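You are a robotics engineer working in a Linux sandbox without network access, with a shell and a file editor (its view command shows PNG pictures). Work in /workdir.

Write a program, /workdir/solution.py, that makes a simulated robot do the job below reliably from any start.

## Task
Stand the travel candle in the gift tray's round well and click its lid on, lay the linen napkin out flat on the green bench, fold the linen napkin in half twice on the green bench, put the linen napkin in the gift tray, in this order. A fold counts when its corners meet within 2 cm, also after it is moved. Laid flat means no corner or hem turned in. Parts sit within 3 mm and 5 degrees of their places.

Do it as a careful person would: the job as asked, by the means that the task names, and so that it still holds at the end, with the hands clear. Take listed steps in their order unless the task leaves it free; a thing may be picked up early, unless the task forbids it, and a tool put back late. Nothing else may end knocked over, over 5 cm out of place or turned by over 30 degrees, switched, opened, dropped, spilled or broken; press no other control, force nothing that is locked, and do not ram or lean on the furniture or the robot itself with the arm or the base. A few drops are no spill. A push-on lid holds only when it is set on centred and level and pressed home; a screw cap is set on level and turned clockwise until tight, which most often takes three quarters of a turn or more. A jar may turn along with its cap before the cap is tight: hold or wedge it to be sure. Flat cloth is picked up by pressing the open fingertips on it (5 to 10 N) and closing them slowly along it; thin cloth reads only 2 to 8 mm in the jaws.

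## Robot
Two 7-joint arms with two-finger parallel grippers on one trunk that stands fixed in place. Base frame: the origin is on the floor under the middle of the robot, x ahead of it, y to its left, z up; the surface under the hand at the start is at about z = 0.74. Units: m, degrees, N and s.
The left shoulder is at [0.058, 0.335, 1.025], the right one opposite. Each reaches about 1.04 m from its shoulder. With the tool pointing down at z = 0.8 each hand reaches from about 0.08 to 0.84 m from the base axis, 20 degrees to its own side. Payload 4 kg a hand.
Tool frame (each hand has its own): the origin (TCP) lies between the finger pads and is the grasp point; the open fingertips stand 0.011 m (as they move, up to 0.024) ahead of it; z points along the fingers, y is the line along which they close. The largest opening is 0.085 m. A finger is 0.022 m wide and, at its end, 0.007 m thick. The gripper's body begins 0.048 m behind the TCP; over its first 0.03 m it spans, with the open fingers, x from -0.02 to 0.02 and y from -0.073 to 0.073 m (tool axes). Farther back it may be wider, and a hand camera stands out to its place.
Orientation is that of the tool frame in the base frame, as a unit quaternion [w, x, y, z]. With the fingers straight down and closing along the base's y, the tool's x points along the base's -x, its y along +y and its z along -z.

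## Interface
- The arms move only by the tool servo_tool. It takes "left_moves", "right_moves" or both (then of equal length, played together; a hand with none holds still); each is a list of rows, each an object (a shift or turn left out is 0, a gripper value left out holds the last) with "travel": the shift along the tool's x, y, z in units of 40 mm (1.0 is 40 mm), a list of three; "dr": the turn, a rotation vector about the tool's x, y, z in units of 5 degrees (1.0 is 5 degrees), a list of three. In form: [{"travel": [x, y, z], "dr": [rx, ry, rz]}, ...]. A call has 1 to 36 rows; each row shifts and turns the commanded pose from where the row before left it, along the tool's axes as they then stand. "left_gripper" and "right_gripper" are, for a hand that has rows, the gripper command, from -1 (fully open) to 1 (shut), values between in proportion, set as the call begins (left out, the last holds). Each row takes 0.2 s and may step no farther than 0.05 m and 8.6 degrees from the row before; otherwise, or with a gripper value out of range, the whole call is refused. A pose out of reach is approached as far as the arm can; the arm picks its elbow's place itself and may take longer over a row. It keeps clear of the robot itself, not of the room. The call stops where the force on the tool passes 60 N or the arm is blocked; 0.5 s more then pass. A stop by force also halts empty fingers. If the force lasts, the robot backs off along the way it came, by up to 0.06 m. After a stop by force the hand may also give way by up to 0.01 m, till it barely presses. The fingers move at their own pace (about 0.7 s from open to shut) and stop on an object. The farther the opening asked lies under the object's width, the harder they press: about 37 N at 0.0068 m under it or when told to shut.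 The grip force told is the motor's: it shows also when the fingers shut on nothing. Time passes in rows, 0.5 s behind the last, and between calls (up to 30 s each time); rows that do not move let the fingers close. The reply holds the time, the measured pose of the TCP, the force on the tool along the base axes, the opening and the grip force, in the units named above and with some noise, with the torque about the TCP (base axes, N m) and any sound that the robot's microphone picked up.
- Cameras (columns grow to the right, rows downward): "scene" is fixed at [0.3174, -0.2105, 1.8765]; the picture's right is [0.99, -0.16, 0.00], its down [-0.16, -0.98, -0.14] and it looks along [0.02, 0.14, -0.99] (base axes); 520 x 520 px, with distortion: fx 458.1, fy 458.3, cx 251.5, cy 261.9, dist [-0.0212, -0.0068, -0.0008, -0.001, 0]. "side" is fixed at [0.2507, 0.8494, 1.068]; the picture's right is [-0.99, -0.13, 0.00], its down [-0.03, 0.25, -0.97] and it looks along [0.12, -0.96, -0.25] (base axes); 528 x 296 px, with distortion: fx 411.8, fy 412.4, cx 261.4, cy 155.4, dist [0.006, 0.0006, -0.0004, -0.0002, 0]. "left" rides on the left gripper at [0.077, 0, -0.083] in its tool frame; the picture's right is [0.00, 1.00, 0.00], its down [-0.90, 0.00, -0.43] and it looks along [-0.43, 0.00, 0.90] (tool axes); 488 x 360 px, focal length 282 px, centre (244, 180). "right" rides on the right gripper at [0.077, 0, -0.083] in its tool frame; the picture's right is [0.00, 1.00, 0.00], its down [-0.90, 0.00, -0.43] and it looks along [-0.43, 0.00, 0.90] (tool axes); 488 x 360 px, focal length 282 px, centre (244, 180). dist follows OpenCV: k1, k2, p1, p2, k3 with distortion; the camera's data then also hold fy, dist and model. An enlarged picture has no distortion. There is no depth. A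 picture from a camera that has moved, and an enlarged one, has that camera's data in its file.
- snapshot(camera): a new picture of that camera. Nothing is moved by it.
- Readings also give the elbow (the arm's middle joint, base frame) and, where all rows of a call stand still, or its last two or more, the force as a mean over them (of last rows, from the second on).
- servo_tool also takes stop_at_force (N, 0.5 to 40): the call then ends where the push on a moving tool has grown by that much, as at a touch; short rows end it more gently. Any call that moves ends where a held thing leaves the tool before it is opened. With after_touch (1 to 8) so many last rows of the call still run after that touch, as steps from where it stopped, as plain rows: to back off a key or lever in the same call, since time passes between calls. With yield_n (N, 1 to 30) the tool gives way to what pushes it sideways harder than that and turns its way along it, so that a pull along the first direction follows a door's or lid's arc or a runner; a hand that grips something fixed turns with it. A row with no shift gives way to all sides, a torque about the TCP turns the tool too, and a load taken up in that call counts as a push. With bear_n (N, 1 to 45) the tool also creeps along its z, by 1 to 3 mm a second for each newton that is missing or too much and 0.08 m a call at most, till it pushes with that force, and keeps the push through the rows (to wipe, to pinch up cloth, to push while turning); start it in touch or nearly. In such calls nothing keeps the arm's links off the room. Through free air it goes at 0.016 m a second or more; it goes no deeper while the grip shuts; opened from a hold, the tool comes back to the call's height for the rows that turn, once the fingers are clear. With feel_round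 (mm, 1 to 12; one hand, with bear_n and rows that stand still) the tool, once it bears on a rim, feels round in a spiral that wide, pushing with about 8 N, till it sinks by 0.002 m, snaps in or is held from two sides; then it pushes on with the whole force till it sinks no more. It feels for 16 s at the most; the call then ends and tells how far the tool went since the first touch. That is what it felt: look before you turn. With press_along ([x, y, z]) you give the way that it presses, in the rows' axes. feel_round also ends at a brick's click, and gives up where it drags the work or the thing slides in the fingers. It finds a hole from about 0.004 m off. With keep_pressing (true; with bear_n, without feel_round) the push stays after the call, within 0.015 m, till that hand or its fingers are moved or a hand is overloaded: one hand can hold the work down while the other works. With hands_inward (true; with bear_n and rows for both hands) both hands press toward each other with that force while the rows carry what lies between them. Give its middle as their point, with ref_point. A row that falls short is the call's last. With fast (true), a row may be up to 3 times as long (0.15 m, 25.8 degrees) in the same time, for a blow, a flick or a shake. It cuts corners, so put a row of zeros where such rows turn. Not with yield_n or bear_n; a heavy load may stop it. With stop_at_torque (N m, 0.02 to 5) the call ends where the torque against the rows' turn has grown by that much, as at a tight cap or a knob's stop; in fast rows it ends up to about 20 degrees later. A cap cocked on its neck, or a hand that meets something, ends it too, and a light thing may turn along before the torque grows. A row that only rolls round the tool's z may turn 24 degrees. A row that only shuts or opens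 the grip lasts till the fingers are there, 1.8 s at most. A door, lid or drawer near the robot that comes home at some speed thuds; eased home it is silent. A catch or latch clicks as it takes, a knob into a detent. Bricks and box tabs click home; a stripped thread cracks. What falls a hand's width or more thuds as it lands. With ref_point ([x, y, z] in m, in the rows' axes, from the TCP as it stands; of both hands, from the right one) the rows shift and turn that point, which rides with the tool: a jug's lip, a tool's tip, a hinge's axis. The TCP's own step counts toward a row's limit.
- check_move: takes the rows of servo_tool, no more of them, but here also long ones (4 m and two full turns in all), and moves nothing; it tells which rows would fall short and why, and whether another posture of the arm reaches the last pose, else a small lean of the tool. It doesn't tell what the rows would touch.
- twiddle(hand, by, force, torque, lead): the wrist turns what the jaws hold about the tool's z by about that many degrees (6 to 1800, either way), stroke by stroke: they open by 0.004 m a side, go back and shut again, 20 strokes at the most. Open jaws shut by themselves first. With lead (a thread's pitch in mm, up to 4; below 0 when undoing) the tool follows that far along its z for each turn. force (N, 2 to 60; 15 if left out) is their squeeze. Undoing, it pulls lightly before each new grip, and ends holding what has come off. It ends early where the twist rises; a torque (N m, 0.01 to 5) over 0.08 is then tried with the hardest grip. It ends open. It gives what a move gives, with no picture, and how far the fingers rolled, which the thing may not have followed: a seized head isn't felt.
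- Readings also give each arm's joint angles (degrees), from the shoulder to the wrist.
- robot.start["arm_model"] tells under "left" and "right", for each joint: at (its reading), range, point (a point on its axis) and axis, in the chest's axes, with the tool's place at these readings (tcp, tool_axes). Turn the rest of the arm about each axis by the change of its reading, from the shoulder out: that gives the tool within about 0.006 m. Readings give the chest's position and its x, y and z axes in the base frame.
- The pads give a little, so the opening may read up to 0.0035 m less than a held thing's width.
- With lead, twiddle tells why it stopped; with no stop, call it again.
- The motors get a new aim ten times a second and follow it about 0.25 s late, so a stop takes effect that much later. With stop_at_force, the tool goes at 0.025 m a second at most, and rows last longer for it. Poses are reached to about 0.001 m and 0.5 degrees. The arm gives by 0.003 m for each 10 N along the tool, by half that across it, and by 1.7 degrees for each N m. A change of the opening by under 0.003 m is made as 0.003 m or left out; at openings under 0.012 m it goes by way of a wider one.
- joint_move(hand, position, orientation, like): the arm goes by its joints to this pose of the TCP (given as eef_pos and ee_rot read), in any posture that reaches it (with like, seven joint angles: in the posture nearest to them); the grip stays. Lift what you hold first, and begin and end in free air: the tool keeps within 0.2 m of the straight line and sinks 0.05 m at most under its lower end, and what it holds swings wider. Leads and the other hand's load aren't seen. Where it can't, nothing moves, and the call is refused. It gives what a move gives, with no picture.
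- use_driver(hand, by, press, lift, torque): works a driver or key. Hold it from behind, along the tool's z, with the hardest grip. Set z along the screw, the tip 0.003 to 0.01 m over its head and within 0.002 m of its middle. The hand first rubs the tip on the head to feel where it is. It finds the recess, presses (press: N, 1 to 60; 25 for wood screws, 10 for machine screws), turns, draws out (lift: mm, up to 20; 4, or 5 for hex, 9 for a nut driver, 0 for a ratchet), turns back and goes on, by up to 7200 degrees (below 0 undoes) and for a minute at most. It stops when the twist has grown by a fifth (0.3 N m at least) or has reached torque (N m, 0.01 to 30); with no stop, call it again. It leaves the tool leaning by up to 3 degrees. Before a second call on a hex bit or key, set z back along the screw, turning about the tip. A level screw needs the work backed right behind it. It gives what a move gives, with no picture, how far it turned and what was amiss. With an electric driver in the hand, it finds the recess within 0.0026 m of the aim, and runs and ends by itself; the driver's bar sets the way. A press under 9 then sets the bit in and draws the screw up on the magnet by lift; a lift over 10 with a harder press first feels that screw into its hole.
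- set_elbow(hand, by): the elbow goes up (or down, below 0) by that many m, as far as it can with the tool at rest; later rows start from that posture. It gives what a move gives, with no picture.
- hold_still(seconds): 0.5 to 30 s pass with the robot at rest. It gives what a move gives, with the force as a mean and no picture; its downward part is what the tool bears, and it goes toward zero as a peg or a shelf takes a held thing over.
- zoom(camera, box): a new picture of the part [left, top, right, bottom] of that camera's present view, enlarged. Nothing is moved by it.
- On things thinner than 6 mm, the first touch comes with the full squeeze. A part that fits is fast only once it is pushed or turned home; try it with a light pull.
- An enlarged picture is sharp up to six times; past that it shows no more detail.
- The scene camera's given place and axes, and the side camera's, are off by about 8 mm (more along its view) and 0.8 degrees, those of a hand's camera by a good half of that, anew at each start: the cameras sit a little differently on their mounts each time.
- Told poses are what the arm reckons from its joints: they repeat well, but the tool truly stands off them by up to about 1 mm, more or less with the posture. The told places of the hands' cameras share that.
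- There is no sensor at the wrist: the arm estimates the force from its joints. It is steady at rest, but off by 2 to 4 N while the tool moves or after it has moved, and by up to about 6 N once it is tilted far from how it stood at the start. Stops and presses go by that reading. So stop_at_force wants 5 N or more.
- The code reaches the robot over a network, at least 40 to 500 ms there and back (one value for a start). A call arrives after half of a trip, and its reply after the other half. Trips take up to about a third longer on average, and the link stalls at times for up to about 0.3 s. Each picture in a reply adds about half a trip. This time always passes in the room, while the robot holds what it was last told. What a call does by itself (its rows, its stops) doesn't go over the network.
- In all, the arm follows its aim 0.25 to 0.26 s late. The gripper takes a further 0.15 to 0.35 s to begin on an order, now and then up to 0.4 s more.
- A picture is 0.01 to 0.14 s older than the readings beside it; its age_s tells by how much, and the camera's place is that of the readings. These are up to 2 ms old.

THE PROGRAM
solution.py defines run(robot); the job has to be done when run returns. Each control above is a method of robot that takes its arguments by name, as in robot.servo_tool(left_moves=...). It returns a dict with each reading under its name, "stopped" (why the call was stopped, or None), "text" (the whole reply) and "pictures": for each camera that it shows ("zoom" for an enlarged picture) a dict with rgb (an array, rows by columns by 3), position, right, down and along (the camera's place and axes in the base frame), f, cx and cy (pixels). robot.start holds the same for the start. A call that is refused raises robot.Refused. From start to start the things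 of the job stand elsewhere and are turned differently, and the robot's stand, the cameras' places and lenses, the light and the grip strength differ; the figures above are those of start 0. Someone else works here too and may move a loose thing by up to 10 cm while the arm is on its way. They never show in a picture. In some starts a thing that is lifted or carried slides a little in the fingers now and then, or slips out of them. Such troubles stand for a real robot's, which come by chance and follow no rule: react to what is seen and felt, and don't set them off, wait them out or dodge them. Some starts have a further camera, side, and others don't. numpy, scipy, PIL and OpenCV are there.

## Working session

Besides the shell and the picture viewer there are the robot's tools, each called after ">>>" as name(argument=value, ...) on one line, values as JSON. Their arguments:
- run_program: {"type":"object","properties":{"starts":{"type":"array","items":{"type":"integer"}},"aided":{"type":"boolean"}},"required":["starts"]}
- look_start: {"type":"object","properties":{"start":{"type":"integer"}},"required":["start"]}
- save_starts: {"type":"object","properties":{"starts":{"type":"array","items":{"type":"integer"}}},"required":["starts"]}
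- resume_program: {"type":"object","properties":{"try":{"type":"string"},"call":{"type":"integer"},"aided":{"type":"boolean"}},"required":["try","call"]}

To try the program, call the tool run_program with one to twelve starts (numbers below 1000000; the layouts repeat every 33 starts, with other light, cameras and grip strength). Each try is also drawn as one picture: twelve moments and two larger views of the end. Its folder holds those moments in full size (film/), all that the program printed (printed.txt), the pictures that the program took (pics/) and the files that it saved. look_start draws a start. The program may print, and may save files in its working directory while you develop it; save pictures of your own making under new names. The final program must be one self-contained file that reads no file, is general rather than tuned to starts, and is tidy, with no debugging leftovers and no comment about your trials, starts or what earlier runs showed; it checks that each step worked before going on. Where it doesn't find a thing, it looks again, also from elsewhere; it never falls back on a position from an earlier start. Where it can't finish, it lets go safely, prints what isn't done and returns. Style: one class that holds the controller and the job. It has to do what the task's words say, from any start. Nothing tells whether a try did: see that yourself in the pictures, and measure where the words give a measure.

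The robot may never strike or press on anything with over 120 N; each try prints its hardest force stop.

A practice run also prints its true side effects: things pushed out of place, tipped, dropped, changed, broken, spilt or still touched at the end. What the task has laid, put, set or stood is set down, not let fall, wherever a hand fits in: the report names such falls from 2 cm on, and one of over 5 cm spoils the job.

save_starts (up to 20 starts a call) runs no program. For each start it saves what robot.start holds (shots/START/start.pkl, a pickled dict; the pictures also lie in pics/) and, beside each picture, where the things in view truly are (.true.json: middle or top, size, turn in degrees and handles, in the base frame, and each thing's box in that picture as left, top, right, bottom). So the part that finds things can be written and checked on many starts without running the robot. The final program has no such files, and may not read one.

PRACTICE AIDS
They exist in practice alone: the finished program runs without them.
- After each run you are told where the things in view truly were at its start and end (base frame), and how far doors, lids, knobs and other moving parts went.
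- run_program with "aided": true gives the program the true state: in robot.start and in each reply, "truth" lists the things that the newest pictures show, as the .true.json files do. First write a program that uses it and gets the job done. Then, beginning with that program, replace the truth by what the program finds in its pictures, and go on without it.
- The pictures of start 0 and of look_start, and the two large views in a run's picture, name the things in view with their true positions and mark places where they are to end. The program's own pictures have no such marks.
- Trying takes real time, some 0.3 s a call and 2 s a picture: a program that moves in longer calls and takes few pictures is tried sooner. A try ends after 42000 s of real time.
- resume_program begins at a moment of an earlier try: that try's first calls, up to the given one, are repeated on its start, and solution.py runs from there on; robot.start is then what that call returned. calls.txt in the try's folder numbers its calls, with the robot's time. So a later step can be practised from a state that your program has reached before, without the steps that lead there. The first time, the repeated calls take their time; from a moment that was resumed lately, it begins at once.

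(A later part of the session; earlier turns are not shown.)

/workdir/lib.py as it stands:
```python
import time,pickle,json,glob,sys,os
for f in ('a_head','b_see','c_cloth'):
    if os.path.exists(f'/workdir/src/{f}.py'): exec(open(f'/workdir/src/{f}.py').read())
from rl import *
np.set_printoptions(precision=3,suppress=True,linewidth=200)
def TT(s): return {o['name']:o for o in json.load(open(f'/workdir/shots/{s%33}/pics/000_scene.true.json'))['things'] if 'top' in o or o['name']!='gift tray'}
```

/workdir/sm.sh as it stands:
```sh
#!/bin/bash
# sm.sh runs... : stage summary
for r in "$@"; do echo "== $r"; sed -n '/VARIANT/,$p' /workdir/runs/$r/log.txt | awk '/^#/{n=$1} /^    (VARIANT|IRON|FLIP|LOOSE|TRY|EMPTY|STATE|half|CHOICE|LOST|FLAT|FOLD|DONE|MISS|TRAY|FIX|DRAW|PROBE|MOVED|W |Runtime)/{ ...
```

```bash
cd /workdir && diff old/e_job_017.py src/e_job.py; for r in runs/017_*; do ./sm.sh $(basename $r) | cut -c1-150 | sed -e 's/W [. 0-9]*//; s/IRON [a-z]* /I/g'; done | head -150
```

```text
146a147,154
>     def over_edge(self, hanging, end):
>         """The way (x, height) that lowers cloth of this length beyond the bench's front edge and draws it onto
>         the bench from there, so that no hem can turn under."""
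>         edge = self.front - MARGIN
>         back = min(0.06, edge - 0.15)
>         return [(edge - back, hanging + 0.03), (edge - back / 2, 0.65 * hanging), (edge + 0.37 * hanging, 0.47 * hanging),
>                 (min(edge + hanging + 0.04, end - 0.025), 0.03)]
> 
168a177,178
>         if neat and way > 0:
>             path = self.over_edge(max(height - 0.03, 0.33), end) + path[-1:]
232c242
<         missed, touches, before, flipped = [], 0, 0, False
---
>         missed, touches, before = [], 0, 0
238c248
<             if touches == 2 and self.now['time_s'] > 560 and short > 0.325 and hollow(outline) < 0.03:
---
>             if touches and self.now['time_s'] > LOOSE and short > 0.328 and hollow(outline) < 0.04:
254,255c264
<                 flipped = nearly and not flipped
<                 note('FLIP' if flipped else 'LAY', len(stalled))
---
>                 note('FLIP' if way < 0 else 'LAY', len(stalled))
259c268
<                     missed, half = [], self.lay_anew(grips, -way if flipped else way)
---
>                     missed, half = [], self.lay_anew(grips, abs(way))
273,279c282,286
<     def lay_over_edge(self, floor):
<         """Lifts the pinched middle line till both halves hang free, and draws them onto the bench over its front
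<         edge, so that no hem can turn under."""
<         now, edge, y = self.stance(HANDS), self.front - MARGIN, max(self.workplace()[1], 0.02)
<         back, half = min(0.06, edge - 0.15), now[4] - 0.002
<         path = [(edge + ahead, y, z, 90, half) for ahead, z in (
<             (-back, 0.18), (-back / 2, 0.1), (0.06, 0.075), (0.195, 0.02), (0.22, floor))]
---
>     def lay_over_edge(self, floor, end):
>         """Lifts the pinched middle line till both halves hang free, and lays them down with the crease at x = end."""
>         now, y = self.stance(HANDS), max(self.workplace()[1], 0.02)
>         half = now[4] - 0.002
>         path = [(x, y, z, 90, half) for x, z in self.over_edge(0.155, end) + [(end, floor)]]
282,287c289,292
<         done = done and self.sweep(HANDS, path[:1], 0.025)
<         self.peek('beyond')
<         done = done and self.sweep(HANDS, path[1:3], 0.015)
<         self.peek('edge')
<         done = done and self.sweep(HANDS, path[3:], 0.02)
<         if not done:
---
>         if done and self.sweep(HANDS, path[:1], 0.025) and self.sweep(HANDS, path[1:], 0.018):
>             self.release(HANDS)
>             self.napkin = np.array([end - 0.07, y])
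>         else:
289,291d293
<             return
<         self.release(HANDS)
<         self.napkin = np.array([edge + 0.15, y])
295,296c297
<         for hand in HANDS:
<             self.look(hand)
---
>         self.look('right')
304c305
<             self.lay_over_edge(0.004)
---
>             self.lay_over_edge(0.004, max(self.front + 0.206, 0.54))
317c318
<             self.lay_over_edge(0.007)
---
>             self.lay_over_edge(0.007, self.front + 0.206)
== 017_start33
VARIANT 8 .258
 #100 [143,212] h66 a0.019 .2 top78 [114,115,8]  C (0,F) half .0749 
 #120 [206,256] h97 a0.031 .29 top62 [95,124] C (0,F) half .1221 
 #140 [259,266] h64 a0.055 .5 top45 [51] C (-1,F) half .2361 
 #170 [171,315] h89 a0.036 .34 top37 [149,129] C (0,F) half .1661 
 #194 [287,322] h211 a0.046 .43 top29 [76] C (0,F) half .154 
 #214 [302,339] h12 a0.098 .89 top13 DRA-1 
 #226 [304,342] h11 a0.099 .89 top13 I.0382 I.0384 I.0377 I.0374 I.0395 I.0382 I.0
 #266 [334,335] h34 a0.100 .9 top17 C (1,T) half .1599 
 #289 [335,340] h37 a0.104 .93 top18 C (-1,F) half .1554 
 #311 [332,337] h17 a0.107 .95 top17 DRA
 #323 [338,338] h7 a0.112 1.0 top9 FLAT 
 #346 [172,340] h7 a0.056 .51 top9 [5,10] LOOSE 1 FOLDS 1 
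 #371 [193,205] h41 a0.032 .29 top26 [94,109,19,17,106,120]  
== 017_start34
VARIANT 8 .458
 #110 [169,217] h60 a0.026 .24 top60 [114,109,20]  C (0,F) EMPTY 
 #120 [167,220] h60 a0.026 .24 top60 [114,109,20] C (0,F) EMPTY 
 #130 [167,221] h60 a0.026 .24 top60 [114,109,20] C (0,F) EMPTY 
 #140 [166,221] h59 a0.026 .24 top60 [114,109,20] C (0,F) half .1098 
 #160 [213,245] h67 a0.034 .33 top58 [65] C (0,F) half .0923 
 #180 [249,270] h64 a0.052 .47 top44 [105] C (-1,T) half .147 
 #202 [329,336] h40 a0.097 .88 top21 C (1,T) half .1361 
 #225 [328,340] h66 a0.100 .9 top24 C (-1,F) LOST 
 #248 [202,394] h127 a0.047 .44 top35 [60] C (0,T) half .1044 
 #267 [201,335] h106 a0.039 .37 top34 [81] C (0,F) half .1439 
 #292 [180,334] h104 a0.031 .31 top39 [135,121] C (0,F) half .091 
 #312 [211,228] h61 a0.034 .32 top37 [129,22,148,137] C (0,F) half .1636 
 #332 [259,314] h109 a0.062 .55 top28 [116] C (-1,F) half .1089 
 #355 [265,312] h67 a0.067 .61 top41 C (1,F) half .1524 
 #378 [325,339] h46 a0.099 .89 top32 
== 017_start35
VARIANT 8 .208
 #106 [154,248] h57 a0.026 .26 top63 [120,43]  C (0,F) half .0902 
 #126 [241,245] h49 a0.051 .45 top37 [64] C (-1,T) half .1446 
 #148 [303,336] h41 a0.093 .83 top29 C (1,F) half .1624 
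 #171 [337,339] h37 a0.109 .98 top16 DRA-1 
 #183 [338,338] h36 a0.110 .98 top12 I.0085 I.0364 
 #198 [338,338] h35 a0.110 .99 top12 C (-1,F) FLIP 0 half .1592 
 #221 [294,343] h15 a0.097 .88 top12 DRA-1 
 #233 [304,341] h11 a0.101 .92 top8 I.0385 I.0352 I.036 I.0378 I.0361 I.0365 I.0354
 #273 [304,340] h9 a0.101 .92 top7 C (1,T) half .1611 
 #296 [334,335] h15 a0.108 .97 top12 DRA-1 
 #308 [336,339] h8 a0.111 1.0 top7 FLAT 
 #331 [174,340] h9 a0.056 .5 top10 [7,5] LOOSE 1 FOLDS 1 
 #356 [185,195] h39 a0.029 .27 top39 [46,55,68,11,110,121] LOOSE 0 FOLDS 2 scoop .0068 
 #383 [187,198] h43 a0.029 .28 top36 [45,52,70,7,111,118] LOOSE 0 FOLDS 2 scoop .0014 
 #409 [187,199] h41 a0.029 .28 top37 [47,52,70,6,114,118] LOOSE 0 FOLDS 2 scoop .0065 
 #437 TRAY [184,194] h31 a0.030 .28 top42 [47,52,66,12,108,113] False [0.1199,.1015] 
== 017_start36
VARIANT 8 .308
 #79 [158,213] h82 a0.022 .21 top64 [113,113,32]  C (0,F) half .0886 
 #99 [236,241] h78 a0.035 .34 top47 [109] C (0,F) half .1036 
 #119 [233,251] h56 a0.049 .44 top38 [80] C (0,T) half .1167 
 #139 [300,302] h60 a0.076 .69 top38 C (1,F) half .1428 
 #162 [330,333] h34 a0.102 .93 top21 DRA-1 
 #174 [337,339] h23 a0.109 .98 top13 I.0205 I.0118 I.0232 
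 #194 [335,338] h22 a0.109 .98 top10 C (1,T) FLIP 0 half .1503 
 #217 [300,340] h21 a0.099 .89 top12 DRA
 #229 [305,340] h18 a0.101 .9 top12 I.0423 I.0347 I.0353 I.036 I.0356 I.0363 I.0364
 #269 [331,336] h30 a0.101 .91 top20 FLAT 
 #292 [186,348] h16 a0.058 .53 top17 [44,15] LOOSE 0 FOLDS 1 
 #320 [213,249] h75 a0.038 .36 top30 [55,33]  
 #339 [279,284] h144 a0.054 .5 top34 [122] C (-1,T) half .1798 
 #358 [230,351] h105 a0.056 .5 top37 [35] C (-1,T) half .0891 
 #381 [229,360] h93 a0.053 .5 top36 [49] C (-1,F) half .113 
 #404 [300,334] h47 a0.090 .81 top28 C (1,T) half .1591 
 #427 [336,338] h41 a0.109 .97 top20 
== 017_start37
VARIANT 8 .206
 #114 [162,236] h48 a0.028 .27 top65 [121,125,18]  C (0,F) half .1443 
 #134 [237,299] h118 a0.052 .46 top34 [77] C (-1,F) LOST 
 #157 [175,415] h119 a0.046 .43 top30 [147,99] C (0,T) LOST 
 #180 [290,330] h180 a0.057 .53 top35 [80] C (-1,T) half .1549 
 #202 [336,340] h12 a0.111 .99 top9 DRA
 #214 [338,341] h14 a0.112 .99 top8 I.0143 
 #225 [337,342] h13 a0.112 .99 top7 C (-1,F) FLIP 0 half .1596 
 #247 [292,344] h22 a0.095 .85 top24 DRA-1 
 #259 [303,340] h32 a0.097 .87 top23 I.038 I.0372 I.0372 I.0386 I.0489 I.059 I.0664
 #299 [305,336] h9 a0.100 .89 top17 C (-1,F) half .1585 
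 #321 [332,340] h15 a0.108 .97 top17 DRA
 #333 [339,340] h11 a0.112 .98 top8 I.011 
 #344 [339,341] h10 a0.112 .98 top7 FLAT 
 #367 [173,340] h7 a0.057 .5 top9 [4,7] LOOSE 1 FOLDS 1 
 #392 [205,222] h54 a0.033 .32 top31 [115,112,95,15,120,128]  
== 017_start38
VARIANT 8 .358
 #95 [172,213] h47 a0.025 .23 top65 [103,137,60]  C (0,F) half .0996 
 #115 [249,330] h120 a0.052 .46 top48 [114] C (-1,F) half .1656 
 #138 [331,339] h13 a0.107 .95 top9 DRA
 #150 [335,337] h10 a0.109 .97 top7 I.0097 
 #161 [334,337] h9 a0.109 .97 top7 FLAT 
 #184 [174,339] h10 a0.055 .5 top12 [3,7] LOOSE 1 FOLDS 1 
 #212 [229,237] h80 a0.038 .35 top32 [1,6]  
 #231 [142,351] h77 a0.034 .33 top37 [137,87] C (0,F) half .1496 
 #251 [218,333] h36 a0.061 .54 top44 [150,116] C (-1,T) half .1588 
 #273 [325,337] h37 a0.102 .91 top23 C (-1,F) half .1544 
 #295 [325,340] h45 a0.104 .93 top17 DRA
 #307 [338,339] h34 a0.111 .98 top12 I.0338 
 #318 [339,340] h34 a0.111 .98 top11 C (1,F) FLIP 0 half .1387 
 #341 [261,341] h12 a0.085 .78 top32 C (1,T) half .157 
 #364 [337,340] h23 a0.111 1.0 top17 DRA-1 
 #376 [338,339] h19 a0.112 1.0 top11 I.0191 
 #387 [339,340] h8 a0.112 1.0 top9 FLAT 
 #410 [173,339] h20 a0.054 .48 top30 [6,6] LOOSE 0 FOLDS 1 
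 #435 [174,174] h12 a0.029 .26 top16 [2,6,16,7,16,10] LOOSE 2 FOLDS 2 scoop .003 
 #463 TRAY [172,173] h8 a0.028 .27 top18 [2,4,6,4,6,3] True [0.0954,.086] 
== 017_start39
VARIANT 8 .308
 #95 [152,203] h68 a0.020 .19 top83 [107,127,24]  C (0,F) half .1004 
 #115 [248,282] h45 a0.054 .5 top46 C (-1,T) half .1139 
 #137 [311,328] h80 a0.087 .78 top27 C (1,F) half .1627 
 #160 [332,340] h21 a0.107 .96 top14 DRA-1 
 #172 [336,336] h13 a0.110 .99 top17 I.0132 I.0101 
 #188 [334,337] h12 a0.109 .99 top17 FLAT 
 #211 [173,339] h10 a0.056 .49 top14 [17,4] LOOSE 1 FOLDS 1 
 #236 [169,171] h9 a0.028 .26 top18 [16,11,7,18,16,10] LOOSE 2 FOLDS 2 scoop .0028 
 #264 TRAY [169,170] h17 a0.027 .26 top23 [17,6,6,18,15,7] True [0.0939,.085] 
 #285 [162,347] h75 a0.036 .35 top37 [52]  C (0,T) half .0879 
 #305 [151,287] h88 a0.025 .24 top40 [88,55] C (0,F) half .148 
 #329 [142,325] h75 a0.031 .29 top44 [101,51] C (0,F) half .1442 
 #348 [230,314] h73 a0.055 .5 top31 [127] C (-1,T) half .1527 
 #371 [332,337] h37 a0.106 .96 top19 DRA
 #383 [335,336] h34 a0.108 .97 top14 I.02 I.0087 I.0337 
 #402 [332,337] h28 a0.108 .96 top16 FLAT 
 #425 [174,336] h9 a0.055 .49 top20 [21,8] LOOSE 1 FOLDS 1 
 #449 [176,197] h31 a0.030 .27 top23 [68,70,7,20,66,68] LOOSE 0 FOLDS 2 scoop .0032 
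 #477 TRAY [182,189] h29 a0.029 .28 top38 [66,71,9,20,62,65] False [0.1131,.0952] 
== 017_start40
VARIANT 8 .408
 #113 [156,245] h56 a0.027 .25 top64 [100,139,40]  C (0,F) half .1042 
 #133 [245,304] h33 a0.068 .61 top37 C (-1,T) half .1557 
 #156 [323,343] h13 a0.106 .94 top14 DRA
 #168 [338,339] h15 a0.110 .99 top8 I.0147 I.01 
 #183 [338,339] h19 a0.110 .98 top9 C (1,F) FLIP 0 half .1577 
 #206 [285,334] h31 a0.089 .8 top30 DRA
 #218 [286,337] h25 a0.092 .81 top36 I.0552 I.0598 I.0542 I.0543 I.0582 I.0667 I.055
 #258 [303,337] h10 a0.098 .89 top17 C (-1,T) half .1576 
 #281 [300,341] h12 a0.099 .9 top14 DRA
 #293 [303,338] h5 a0.100 .9 top13 I.038 I.0378 I.0363 I.0364 I.0362 I.0376 I.0364
 #333 [313,339] h12 a0.100 .91 top16 C (1,F) FLIP 0 half .1518 
 #356 [300,340] h29 a0.097 .87 top29 DRA
 #368 [305,340] h35 a0.098 .88 top29 I.035 I.0358 I.0347 I.0455 I.056 I.0347 I.0673 I
 #408 [306,341] h8 a0.101 .9 top19 
== 017_start41
VARIANT 8 .258
 #131 [148,206] h63 a0.019 .19 top80 [123,133,31]  C (0,F) half .1171 
 #151 [221,294] h124 a0.038 .35 top45 [109] C (0,F) half .1138 
 #171 [284,292] h70 a0.065 .58 top44 C (-1,T) half .1577 
```

```bash
cd /workdir && ls runs | sed 's/_.*//' | sort | uniq -c | tr '\n' ' '; echo; for r in runs/017_start4[1-9] runs/017_start5* runs/017_start6*; do ./sm.sh $(basename $r) | cut -c1-120 | sed -e 's/W [. 0-9]*//; s/IRON [a-z]* /I/g; s/ a0\.[0-9]*//' ; done | awk '{ if ($0 ~ /\[(2[89]|3)[0-9][0-9]?,3[0-9][0-9]\]/ || $0 ~ /^==/) print }'
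```

```text
      1 003       8 004      12 005      12 006      12 007      12 008      12 009       1 010      12 011      12 012      12 013      12 014       1 015       1 016      12 017      12 018 
== 017_start41
 #194 [322,337] h64 .83 top26 C (1,T) half .1571 
 #217 [332,340] h20 .93 top16 C (1,F) half .1616 
 #240 [333,340] h23 .93 top16 C (-1,T) half .1533 
 #263 [334,340] h20 .97 top17 DRA
 #275 [337,339] h17 1.0 top8 I.0172 
 #286 [337,340] h17 1.0 top8 FLAT 
== 017_start42
 #172 [310,323] h45 .79 top33 C (1,T) half .1456 
 #195 [326,334] h33 .87 top21 C (-1,T) half .1599 
 #218 [329,338] h12 .97 top15 DRA
 #230 [338,340] h8 1.0 top8 FLAT 
== 017_start44
 #127 [331,334] h15 .95 top16 DRA
 #139 [336,337] h9 .98 top12 FLAT 
 #335 [308,310] h73 .68 top32 C (-1,F) LOST 
 #401 [296,331] h51 .78 top36 C (-1,T) half .1569 
 #423 [335,337] h21 .98 top14 DRA
 #435 [336,338] h12 .98 top11 I.0116 
 #446 [335,338] h8 1.0 top10 
== 017_start46
 #120 [295,327] h45 .75 top26 C (-1,F) half .1642 
 #143 [335,339] h22 .96 top21 DRA
 #155 [337,340] h9 .99 top16 FLAT 
 #286 [288,328] h43 .68 top35 C (-1,T) half .1526 
 #308 [337,339] h44 .87 top26 C (1,F) half .1637 
 #330 [337,338] h14 .97 top12 DRA-1 
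 #342 [339,341] h14 .99 top10 I.0144 I.011 
 #357 [339,341] h11 1.0 top10 FLAT 
== 017_start5*
== 017_start6*sed: can't read /workdir/runs/017_start5*/log.txt: No such file or directory
sed: can't read /workdir/runs/017_start6*/log.txt: No such file or directory
```

```bash
cd /workdir && cat st.py pk.py sn.py | head -120; cat lg.sh
```

```text
from cv import *
# st.py cols width runs... : all napkin looks of the runs
def groups(run,C):
    out=[]
    for word in ('SEE','TAIL'):
        for n in mark(run,word):
            ks=[k for k in range(n,max(n-6,0),-1) if C[k][0]=='snapshot' and C[k][1]['camera'] in HANDS][:2 if word=='SEE' else 1]
            out.append(ks[::-1])
    return sorted(out)
if __name__=='__main__':
    items=[]
    for a in sys.argv[3:]:
        run,_,sl=a.partition(':'); C=load(run); G=groups(run,C)
        if sl: G=eval('G['+sl.replace('-',':',1).replace('m','-')+']')
        items+=[draw(run,C,g) for g in G]
    sheet(items,int(sys.argv[1]),int(sys.argv[2]))
import sys
from cv import *
from st import groups
# pk.py cols w run:from:to  -- all hand snapshots between two call numbers
items=[]
for a in sys.argv[3:]:
    run,lo,hi=a.split(':')[:3]; C=load(run); G=groups(run,C); see={k for g in G for k in g}
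    for k in range(int(lo),min(int(hi)+1,len(C))):
        if C[k][0]=='snapshot' and C[k][1]['camera'] in HANDS:
            if k in see:
                g=[g for g in G if g[0]==k]
                if g: t,im=draw(run,C,g[0],marks=lambda *a:''); items.append((t,cv2.copyMakeBorder(cv2.resize(im,(360,360)),0,0,64,64,0)))
                continue
            h=C[k][1]['camera']; b=C[k][2]
            im=pic(C,k)['rgb']; im=np.clip(im*(230/np.percentile(im,99.5)),0,255).astype(np.uint8)
            items.append((f"{run.split('start')[1]}#{k} {h[0]}",im))
sheet(items,int(sys.argv[1]),int(sys.argv[2]))
import sys
from cv import *
# sn.py cols w run:fromtag:totag[:crop] : the working snapshots (not the SEE ones) between two marks
from st import groups
items=[]
for a in sys.argv[3:]:
    run,t0,t1=a.split(':')[:3]; C=load(run); see={k for g in groups(run,C) for k in g}
    lo=mark(run,t0)[0]; hi=([n for n in mark(run,t1) if n>lo]+[len(C)-1])[0]
    for k in range(lo,hi+1):
        if C[k][0]=='snapshot' and k not in see and C[k][1]['camera'] in HANDS:
            h=C[k][1]['camera']; r=C[k][2]; b=C[k-1][2]
            if b.get(h+'_eef_pos',[0,0,2])[2]>1.02: continue
            im=pic(C,k)['rgb']; im=np.clip(im*(230/np.percentile(im,99.5)),0,255).astype(np.uint8)
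            if a.count(':')>2: im=im[70:300,100:388]
            items.append((f"{run.split('start')[1]}#{k} w{b.get(h+'_width',0)*1e3:.1f} z{b.get(h+'_eef_pos',[0,0,0])[2]*1e3-740:.0f}",im))
sheet(items,int(sys.argv[1]),int(sys.argv[2]))
#!/bin/bash
# lg.sh run from to : compact log
sed -e 's/ nap \[\[.*top [0-9.]*//' -e 's/servo_tool //' -e "s/'//g" -e 's/_moves//g' -e 's/the force on the tool changed by as much as was asked.*/FORCE/' /workdir/runs/$1/log.txt | awk -v a=${2:-0} -v b=${3:-9999} '/^#/{n=substr($1,2)+0} n>=a && n<=b' | cut -c1-${4:-210}
```

```bash
cd /workdir && python st.py 4 400 017_start35:3-6 017_start36:4-7 017_start38:9-12 017_start39:13-16 017_start33:7-11; cat cv.py | head -60
```

```text
from lib import *
from mv import sheet,pic,mark
import ast
def mounts(run):
    t=open(f'/workdir/runs/{run}/log.txt').read()
    a=t.index('mount '); b=t.index('front',a)
    return eval(t[a+6:b],{'array':np.array})
def views_of(run,C,ks):
    M=mounts(run); mats={}
    for n,kw,r in C:
        if n=='snapshot' and kw['camera'] in HANDS and kw['camera'] not in mats: mats[kw['camera']]=make_view(r['pictures'][kw['camera']],kw['camera'])['mat']
    out=[]
    for k in ks:
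        h=C[k][1]['camera']; p=pic(C,k); v=remount(make_view(p,h,mats[h]),M[h]); v['rgb']=p['rgb']; out.append(v)
    return out
def topview(views,mid,span=0.22,cell=0.001,z=0.742):
    pts=grid_around(mid,span,cell,z); acc=0;w=0
    for v in views:
        d=pts-v['at']; wt=sample(v,v['clear'],pts)*(-d[...,2]/np.linalg.norm(d,axis=-1))**120+1e-30*sample(v,np.ones(v['clear'].shape),pts)
        acc=acc+sample(v,v['rgb'],pts)*wt[...,None]; w=w+wt
    im=(acc/(w[...,None]+1e-40))[::-1,::-1]; im=np.clip(im*200/np.percentile(im,99),0,255).astype(np.uint8).copy()
    return im,lambda p:(int(round((mid[1]+span-p[1])/cell)),int(round((mid[0]+span-p[0])/cell)))
def feet(im,px,at,R,op,h,ok=True):
    tip=at+R[:,2]*tip_ahead(op)
    for sg in (-1,1):
        c=tip+sg*R[:,1]*(op/2+0.0035)
        cv2.polylines(im,[np.array([px(c+a*0.011*R[:,0]+d*0.0035*R[:,1]) for a,d in ((1,1),(1,-1),(-1,-1),(-1,1))])],True,(255,0,0) if not ok else (255,255,0) if h=='left' else (0,255,0),2)
def napkin_of(run,C,ks,views,mid):
    pts=grid_around(mid,0.4,0.0015,0.742); free=np.ones(pts.shape[:2],bool)
    t=open(f'/workdir/runs/{run}/log.txt').read(); ls=[l for l in t.split('\n') if ' well ' in l and ' at ' in l]
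    if ls:
        w=np.array(eval(ls[-1].split('well')[1])); free=(np.abs(pts[...,:2]-w-[0.111,0])-TRAY_SIZE/2).max(-1)>0.012
    return find_napkin(views,pts,free)
def draw(run,C,ks,span=0.22,cell=0.001,marks=True):
    views=views_of(run,C,ks); T=None
    for k in ks:
        T=thing(C[k][2],'linen napkin') or T
    mid=np.array(T['centre'][:2]) if T else np.mean([on_plane(v,v['centre'],0.74)[:2] for v in views],0)
    f=napkin_of(run,C,ks,views,mid)
    if f: mid=(f['outline'].min(0)+f['outline'].max(0))/2
    im,px=topview(views,mid,span,cell); tag=''
    if f and marks:
        o,whole=f['outline'],f['whole']
        for p in o[::4]: cv2.circle(im,px(p),0,(0,255,255) if whole else (255,0,255),-1)
        for v in vertices(o): cv2.putText(im,f"{v['angle']:.0f}/{v['square']:.1f}"[:].replace('/0.','/.'),px(v['at']-0.015*v['inward']+[0,.02]),0,.35,(255,255,255),1)
        b=frame(o); tag=f' {length(b[1]-b[0]):.3f}x{length(b[2]-b[1]):.3f} h{hollow(o)*1000:.0f}'
        if callable(marks): tag+=marks(f,im,px)
        else:
            for k in range(ks[-1]+1,len(C)):
                n,kw,r=C[k]
                if n=='snapshot': break
                if 'bear_n' in kw and any(kw.get(h+'_gripper')==1 for h in HANDS):
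                    for h in HANDS:
                        if kw.get(h+'_gripper')==1:
                            b=C[k-1][2]; q=b[h+'_ee_rot']; R=Rotation.from_quat(q[1:]+q[:1]).as_matrix(); op=b[h+'_width']
                            feet(im,px,np.array(b[h+'_eef_pos']),R,op,h,r[h+'_width']>0.0005); tag+=f" {r[h+'_width']*1e3:.1f}"
                    break
    if T:
        for i,c in enumerate(T['own_corners']): cv2.circle(im,px(c),3,(0,0,255),1); cv2.putText(im,str(i),(px(c)[0]+4,px(c)[1]+4),0,.4,(0,0,255),1)
    return (f'{run.split("start")[1]}#{ks[0]}'+tag,im)
```

View /workdir/v/m.png

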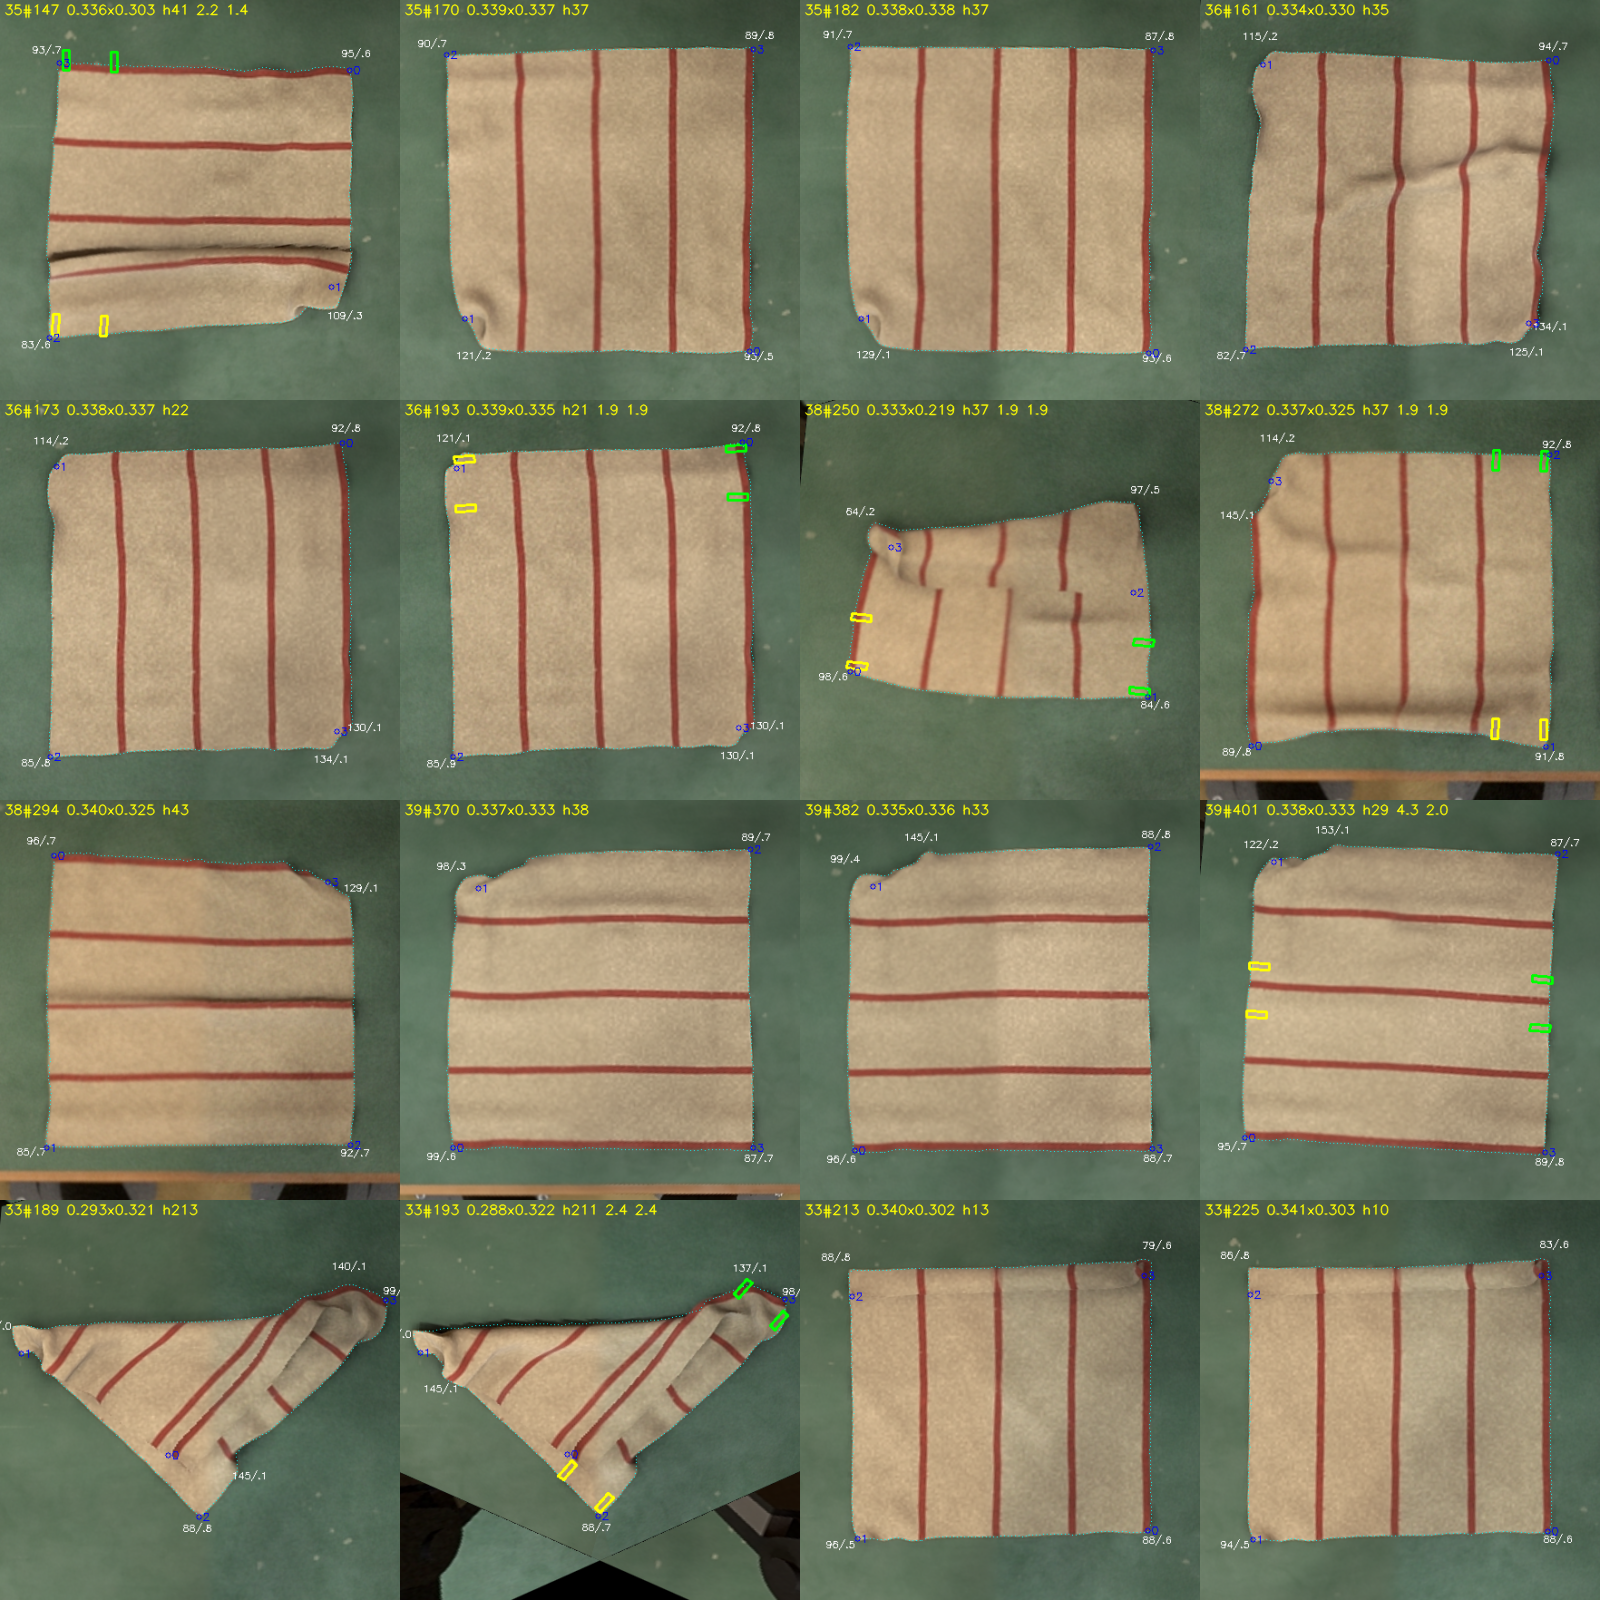

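```bash
cd /workdir && ./lg.sh 018_start5 367 392 170 | cut -c1-200; python pk.py 4 400 018_start5:226:244 018_start5:368:388 018_start11:318:337 018_start11:552:570 018_start2:350:368 018_start6:374:392
```

```text
#367 snapshot {camera: right} real 1
    SEE
    STATE [166, 334] h16 a0.053 0.48 top19 [9, 1]
#368 joint_move {hand: left, position: [0.556, 0.015, 0.89], orientation: [0.0, 0.997, -0.0, -0.078], like: [12.697, 35.0, -30.0, 85.0, 20.0, 65.0, -32.697]} real 7 t=726
#369 joint_move {hand: right, position: [0.427, 0.015, 0.89], orientation: [0.0, 0.995, 0.0, 0.105], like: [23.529, 35.0, -30.0, 85.0, 20.0, 65.0, -43.529]} real 5 t=729.
#370 {left: 2, right: 2, left_gripper: -0.882, right_gripper: -0.882} real 2 t=730.6 | l [0.5555, 0.0154, 0.8095] F[1.3, 1.1, -0.4] w0.0799 g0.2 | r [0.4264, 0.0154, 0.81
#371 {left: 3, right: 3} real 3 t=731.7 | l [0.5563, 0.0147, 0.7667] F[1.0, 0.6, 1.0] w0.0799 g0.0 | r [0.4271, 0.0159, 0.7663] F[-1.2, -0.3, 1.4] w0.0804 g0.0
#372 {left: 2, right: 2} real 4 t=732.8 | l [0.5559, 0.0149, 0.7601] F[0.2, 0.8, 1.4] w0.0799 g0.0 | r [0.4268, 0.0148, 0.7609] F[-2.0, 0.5, 0.6] w0.0804 g0.0
#373 {left: 7, right: 7, bear_n: 8} real 10 t=734.8 | l [0.5558, 0.0142, 0.7548] F[-0.2, 0.7, 7.8] w0.0808 g2.6 | r [0.4282, 0.0159, 0.7553] F[-1.4, -0.2, 7.7] w0.0808 g3
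#374 {left: 2, right: 2, bear_n: 8, left_gripper: -0.412, right_gripper: -0.412} real 13 t=736.7 | l [0.5577, 0.0141, 0.761] F[2.7, -0.4, 8.1] w0.0608 g3.1 | r [0.4291, 0
#375 {left: 2, right: 2, bear_n: 8, left_gripper: 0.059, right_gripper: 0.059} real 13 t=738.5 | l [0.5579, 0.0128, 0.7648] F[3.1, -1.7, 8.2] w0.0396 g1.0 | r [0.4285, 0.
#376 {left: 2, right: 2, bear_n: 8, left_gripper: 0.529, right_gripper: 0.529} real 13 t=740.0 | l [0.5575, 0.0129, 0.7665] F[1.4, -1.0, 7.9] w0.0204 g1.6 | r [0.4278, 0.
#377 {left: 2, right: 2, bear_n: 8, left_gripper: 1.0, right_gripper: 1.0} real 61 t=745.8 | l [0.5577, 0.0138, 0.7667] F[1.4, 0.5, 7.7] w0.0036 g9.5 | r [0.4276, 0.0167,
#378 {left: 1, right: 1} real 9 t=746.6 | l [0.5577, 0.0138, 0.7667] F[1.3, 0.4, 7.8] w0.0036 g9.0 | r [0.4276, 0.0167, 0.7672] F[-0.6, 0.7, 7.1] w0.0028 g37.7
#379 snapshot {camera: right} real 2
#380 {left: 2, right: 2} real 12 t=747.6 | l [0.5528, 0.017, 0.7872] F[1.6, 0.4, -0.6] w0.0036 g8.8 | r [0.4274, 0.014, 0.7893] F[-1.2, 0.4, -0.1] w0.0028 g38.2
#381 snapshot {camera: right} real 2
#382 zoom {camera: side, box: [188, 138, 348, 228]} real 2
    TRY W80 [(3.6, 9), (2.8, 38)] [32, 35, 39, 38] [38, 42, 40, 40] x [-8, -10, -9, -8] [1, 2, 0, 3]
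#383 {left: 1, right: 1} real 10 t=748.6 | l [0.5557, 0.0151, 0.7796] F[0.9, 0.7, 0.4] w0.0036 g8.3 | r [0.4267, 0.0156, 0.7803] F[-1.3, -0.3, 0.9] w0.0028 g38.0
#384 {left: 1, right: 1, left_gripper: -0.882, right_gripper: -0.882} real 12 t=750.1 | l [0.5562, 0.0153, 0.7799] F[1.6, 0.3, -0.1] w0.0804 g0.0 | r [0.4266, 0.0155, 0.7
#385 {left: 3, right: 3} real 3 t=751.5 | l [0.5571, 0.0142, 0.8912] F[1.9, -0.2, -0.3] w0.0804 g0.1 | r [0.426, 0.0148, 0.8906] F[-1.6, 0.3, 0.0] w0.0797 g0.0
#386 joint_move {hand: left, position: [0.497, 0.145, 1.06], orientation: [0.0, 0.737, 0.676, 0.0], like: [3.387, 35.0, -30.0, 85.0, 20.0, 65.0, -108.387]} real 10 t=756.
#387 joint_move {hand: right, position: [0.497, -0.115, 1.06], orientation: [0.0, 0.737, -0.676, 0.0], like: [6.656, 35.0, -30.0, 85.0, 20.0, 65.0, -111.656]} real 7 t=75
#388 {left: 1, right: 1, left_gripper: -1.0, right_gripper: -1.0} real 3 t=761.0 | l [0.4967, 0.1453, 1.0605] F[0.6, 0.2, 0.5] w0.0853 g0.0 | r [0.4961, -0.1138, 1.0594] 
#389 snapshot {camera: left} real 1
#390 snapshot {camera: right} real 1
    SEE
    STATE [169, 272] h19 a0.043 0.4 top48 [9, 3]
#391 joint_move {hand: left, position: [0.57, 0.112, 0.89], orientation: [0.015, 0.706, 0.706, -0.059], like: [3.583, 35.0, -30.0, 85.0, 20.0, 65.0, -113.583]} real 3 t=7
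#392 {left: 7, right: 7, left_gripper: 0.082, right_gripper: 0.082} real 4 t=765.1 | l [0.5701, 0.1112, 0.819] F[0.7, 1.6, 0.1] w0.0388 g0.1 | r [0.5544, -0.0831, 0.8187]
```

View /workdir/v/m.png

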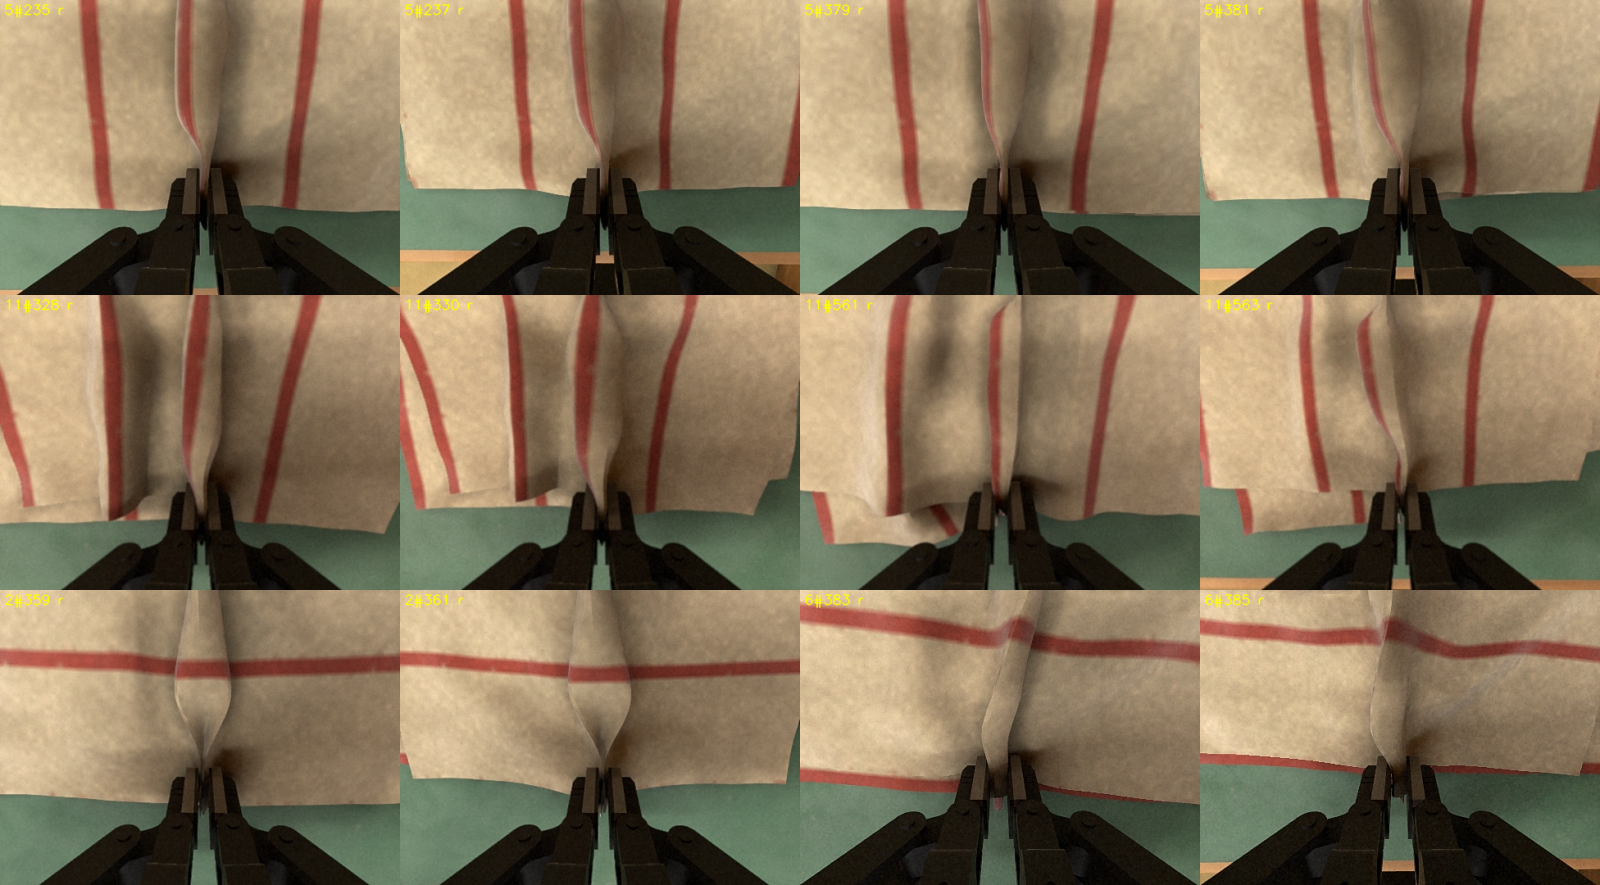

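```bash
cd /workdir && cat > an12.py <<'EOF'
import re,glob
n=0
for f in sorted(glob.glob('runs/*/log.txt')):
    L=[l for l in open(f) if l.startswith('#') and 'servo_tool' in l]
    for a,b in zip(L,L[1:]):
        for h in 'lr':
            H={'l':'left','r':'right'}[h]
            if f"'{H}_gripper': 1.0" in b and 'bear_n' not in b:
                ma=re.search(rf'\| {h} .*? w([\d.]+) g([\d.]+)',a); mb=re.search(rf'\| {h} .*? w([\d.]+) g([\d.]+)',b)
                if ma and mb and 0.0006<float(ma[1])<0.013:
                    n+=1
                    if n<60: print(f[5:16],b.split()[0],'bear' if 'bear_n' in a else '',ma[1],ma[2],'->',mb[1],mb[2])
print(n)
EOF
python an12.py
```

```text
007_start47 #80  0.0096 1.9 -> 0.0 16.8
013_start5/ #86  0.0092 1.7 -> 0.0 30.1
2
```

```bash
cd /workdir && cat > an13.py <<'EOF'
import re,glob,sys,numpy as np,ast
for f in sorted(sum([glob.glob(f'runs/{a}*/log.txt') for a in sys.argv[1:]],[])):
    last=None
    for l in open(f):
        m=re.search(r'nap (\[\[.*?\]\]) open',l)
        if m: last=np.array(ast.literal_eval(m[1])); n=l.split()[0]
        m=re.match(r'\s+(STATE|TRAY) \[(\d+), (\d+)\] (h\d+) \S+ (\S+) (top\d+)',l)
        if m and last is not None and int(m[2])<200 and (int(m[3])<200 and float(m[5])>.22 and int(m[4][1:])<30 or 320<int(m[3])<350 and int(m[4][1:])<25 and '-h' in sys.argv):
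            c=last-[*last[:,:2].mean(0),.74]
            if int(m[3])>300:
                o=np.lexsort((c[:,2],np.sign(c[:,1]))); c=c[o]; print(f[5:16],n,m[2],m[3],m[4],m[6],'top-bottom',np.round((c[1]-c[0])*1e3).astype(int),np.round((c[3]-c[2])*1e3).astype(int))
            else: print(f[5:16],n,m[1],m[2],m[3],m[4],m[6],*[np.round(v*1e3).astype(int) for v in c[np.argsort(c[:,2])]])
EOF
python an13.py 017 018 -h
```

```text
017_start33 #346 172 340 h7 top9 top-bottom [2 6 8] [-2  4  1]
017_start35 #331 174 340 h9 top10 top-bottom [1 5 0] [-1 -7  0]
017_start36 #292 186 348 h16 top17 top-bottom [ 41 -16   0] [ 4 12  8]
017_start37 #367 173 340 h7 top9 top-bottom [0 2 4] [ 1 -7  0]
017_start38 #184 174 339 h10 top12 top-bottom [1 3 0] [-3 -6  0]
017_start38 #410 173 339 h20 top30 top-bottom [1 5 4] [6 2 0]
017_start38 #435 STATE 174 174 h12 top16 [10  2  2] [-6 -1  3] [0 2 3] [-5 -2  4]
017_start38 #463 TRAY 172 173 h8 top18 [ 2 -2  8] [ 1  0 10] [-2  2 11] [-2  0 12]
017_start39 #211 173 339 h10 top14 top-bottom [ 2 -3  2] [  0 -12  12]
017_start39 #236 STATE 169 171 h9 top18 [-3  2  1] [ 6 -2  1] [-5 -4  3] [ 0  3 17]
017_start39 #264 TRAY 169 170 h17 top23 [-2 -2  6] [-5  2  9] [2 3 9] [ 5 -2 23]
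017_start39 #425 174 336 h9 top20 top-bottom [2 3 7] [ 14 -15   1]
017_start39 #477 TRAY 182 189 h29 top38 [-25  -6   6] [-31 -12  10] [28 -1 37] [26 19 38]
017_start41 #309 174 339 h7 top14 top-bottom [11 15  0] [-2  2  2]
017_start42 #253 174 339 h9 top10 top-bottom [-2  1  1] [ 1 -3  1]
017_start42 #278 STATE 172 173 h8 top19 [-2  2  1] [7 2 1] [-5 -3  2] [-2  0  3]
017_start42 #306 TRAY 168 173 h9 top20 [2 2 6] [ 2 -4  6] [-3  2  7] [0 1 9]
017_start44 #162 172 336 h7 top10 top-bottom [-2  2  3] [0 2 3]
017_start44 #187 STATE 170 171 h10 top20 [-2  2  1] [10 -5  1] [-2  3  2] [-7  0  3]
017_start44 #215 TRAY 173 173 h10 top25 [-1  0  6] [-3 -5  6] [2 0 7] [ 1  5 11]
017_start46 #178 174 340 h7 top9 top-bottom [-3  2  0] [ 1 -4  1]
017_start46 #380 173 338 h8 top10 top-bottom [-1 -2  1] [-4 -1  0]
018_start11 #264 170 336 h20 top26 top-bottom [-24  -1   0] [0 2 4]
018_start11 #364 172 339 h20 top29 top-bottom [-29  12   0] [ 13 -17   2]
018_start11 #409 179 337 h14 top24 top-bottom [-21   6   0] [38  5  2]
018_start11 #460 182 346 h23 top18 top-bottom [-18  13   0] [-34 -18   2]
018_start11 #504 183 348 h23 top18 top-bottom [-29  15   0] [-34 -19   4]
018_start11 #551 182 348 h23 top17 top-bottom [-24  15   0] [-34 -20   4]
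018_start12 #499 174 340 h8 top12 top-bottom [-5  3  3] [-1  3  3]
018_start2/ #349 176 339 h9 top11 top-bottom [-1 -1  2] [-2 -3  5]
018_start5/ #225 173 336 h9 top10 top-bottom [-1 -1  7] [-1  1  2]
018_start5/ #271 165 335 h14 top17 top-bottom [ 2 -1  7] [-2 -1  1]
018_start5/ #314 166 338 h11 top13 top-bottom [ 3 -5  7] [1 1 0]
018_start5/ #367 166 334 h16 top19 top-bottom [4 5 7] [1 0 0]
018_start5/ #579 171 341 h6 top12 top-bottom [ 2 12 11] [-4  6  1]
018_start6/ #325 175 342 h10 top13 top-bottom [-3  6  1] [1 9 7]
018_start6/ #373 171 346 h20 top18 top-bottom [  2 -13   1] [17 14  8]
```

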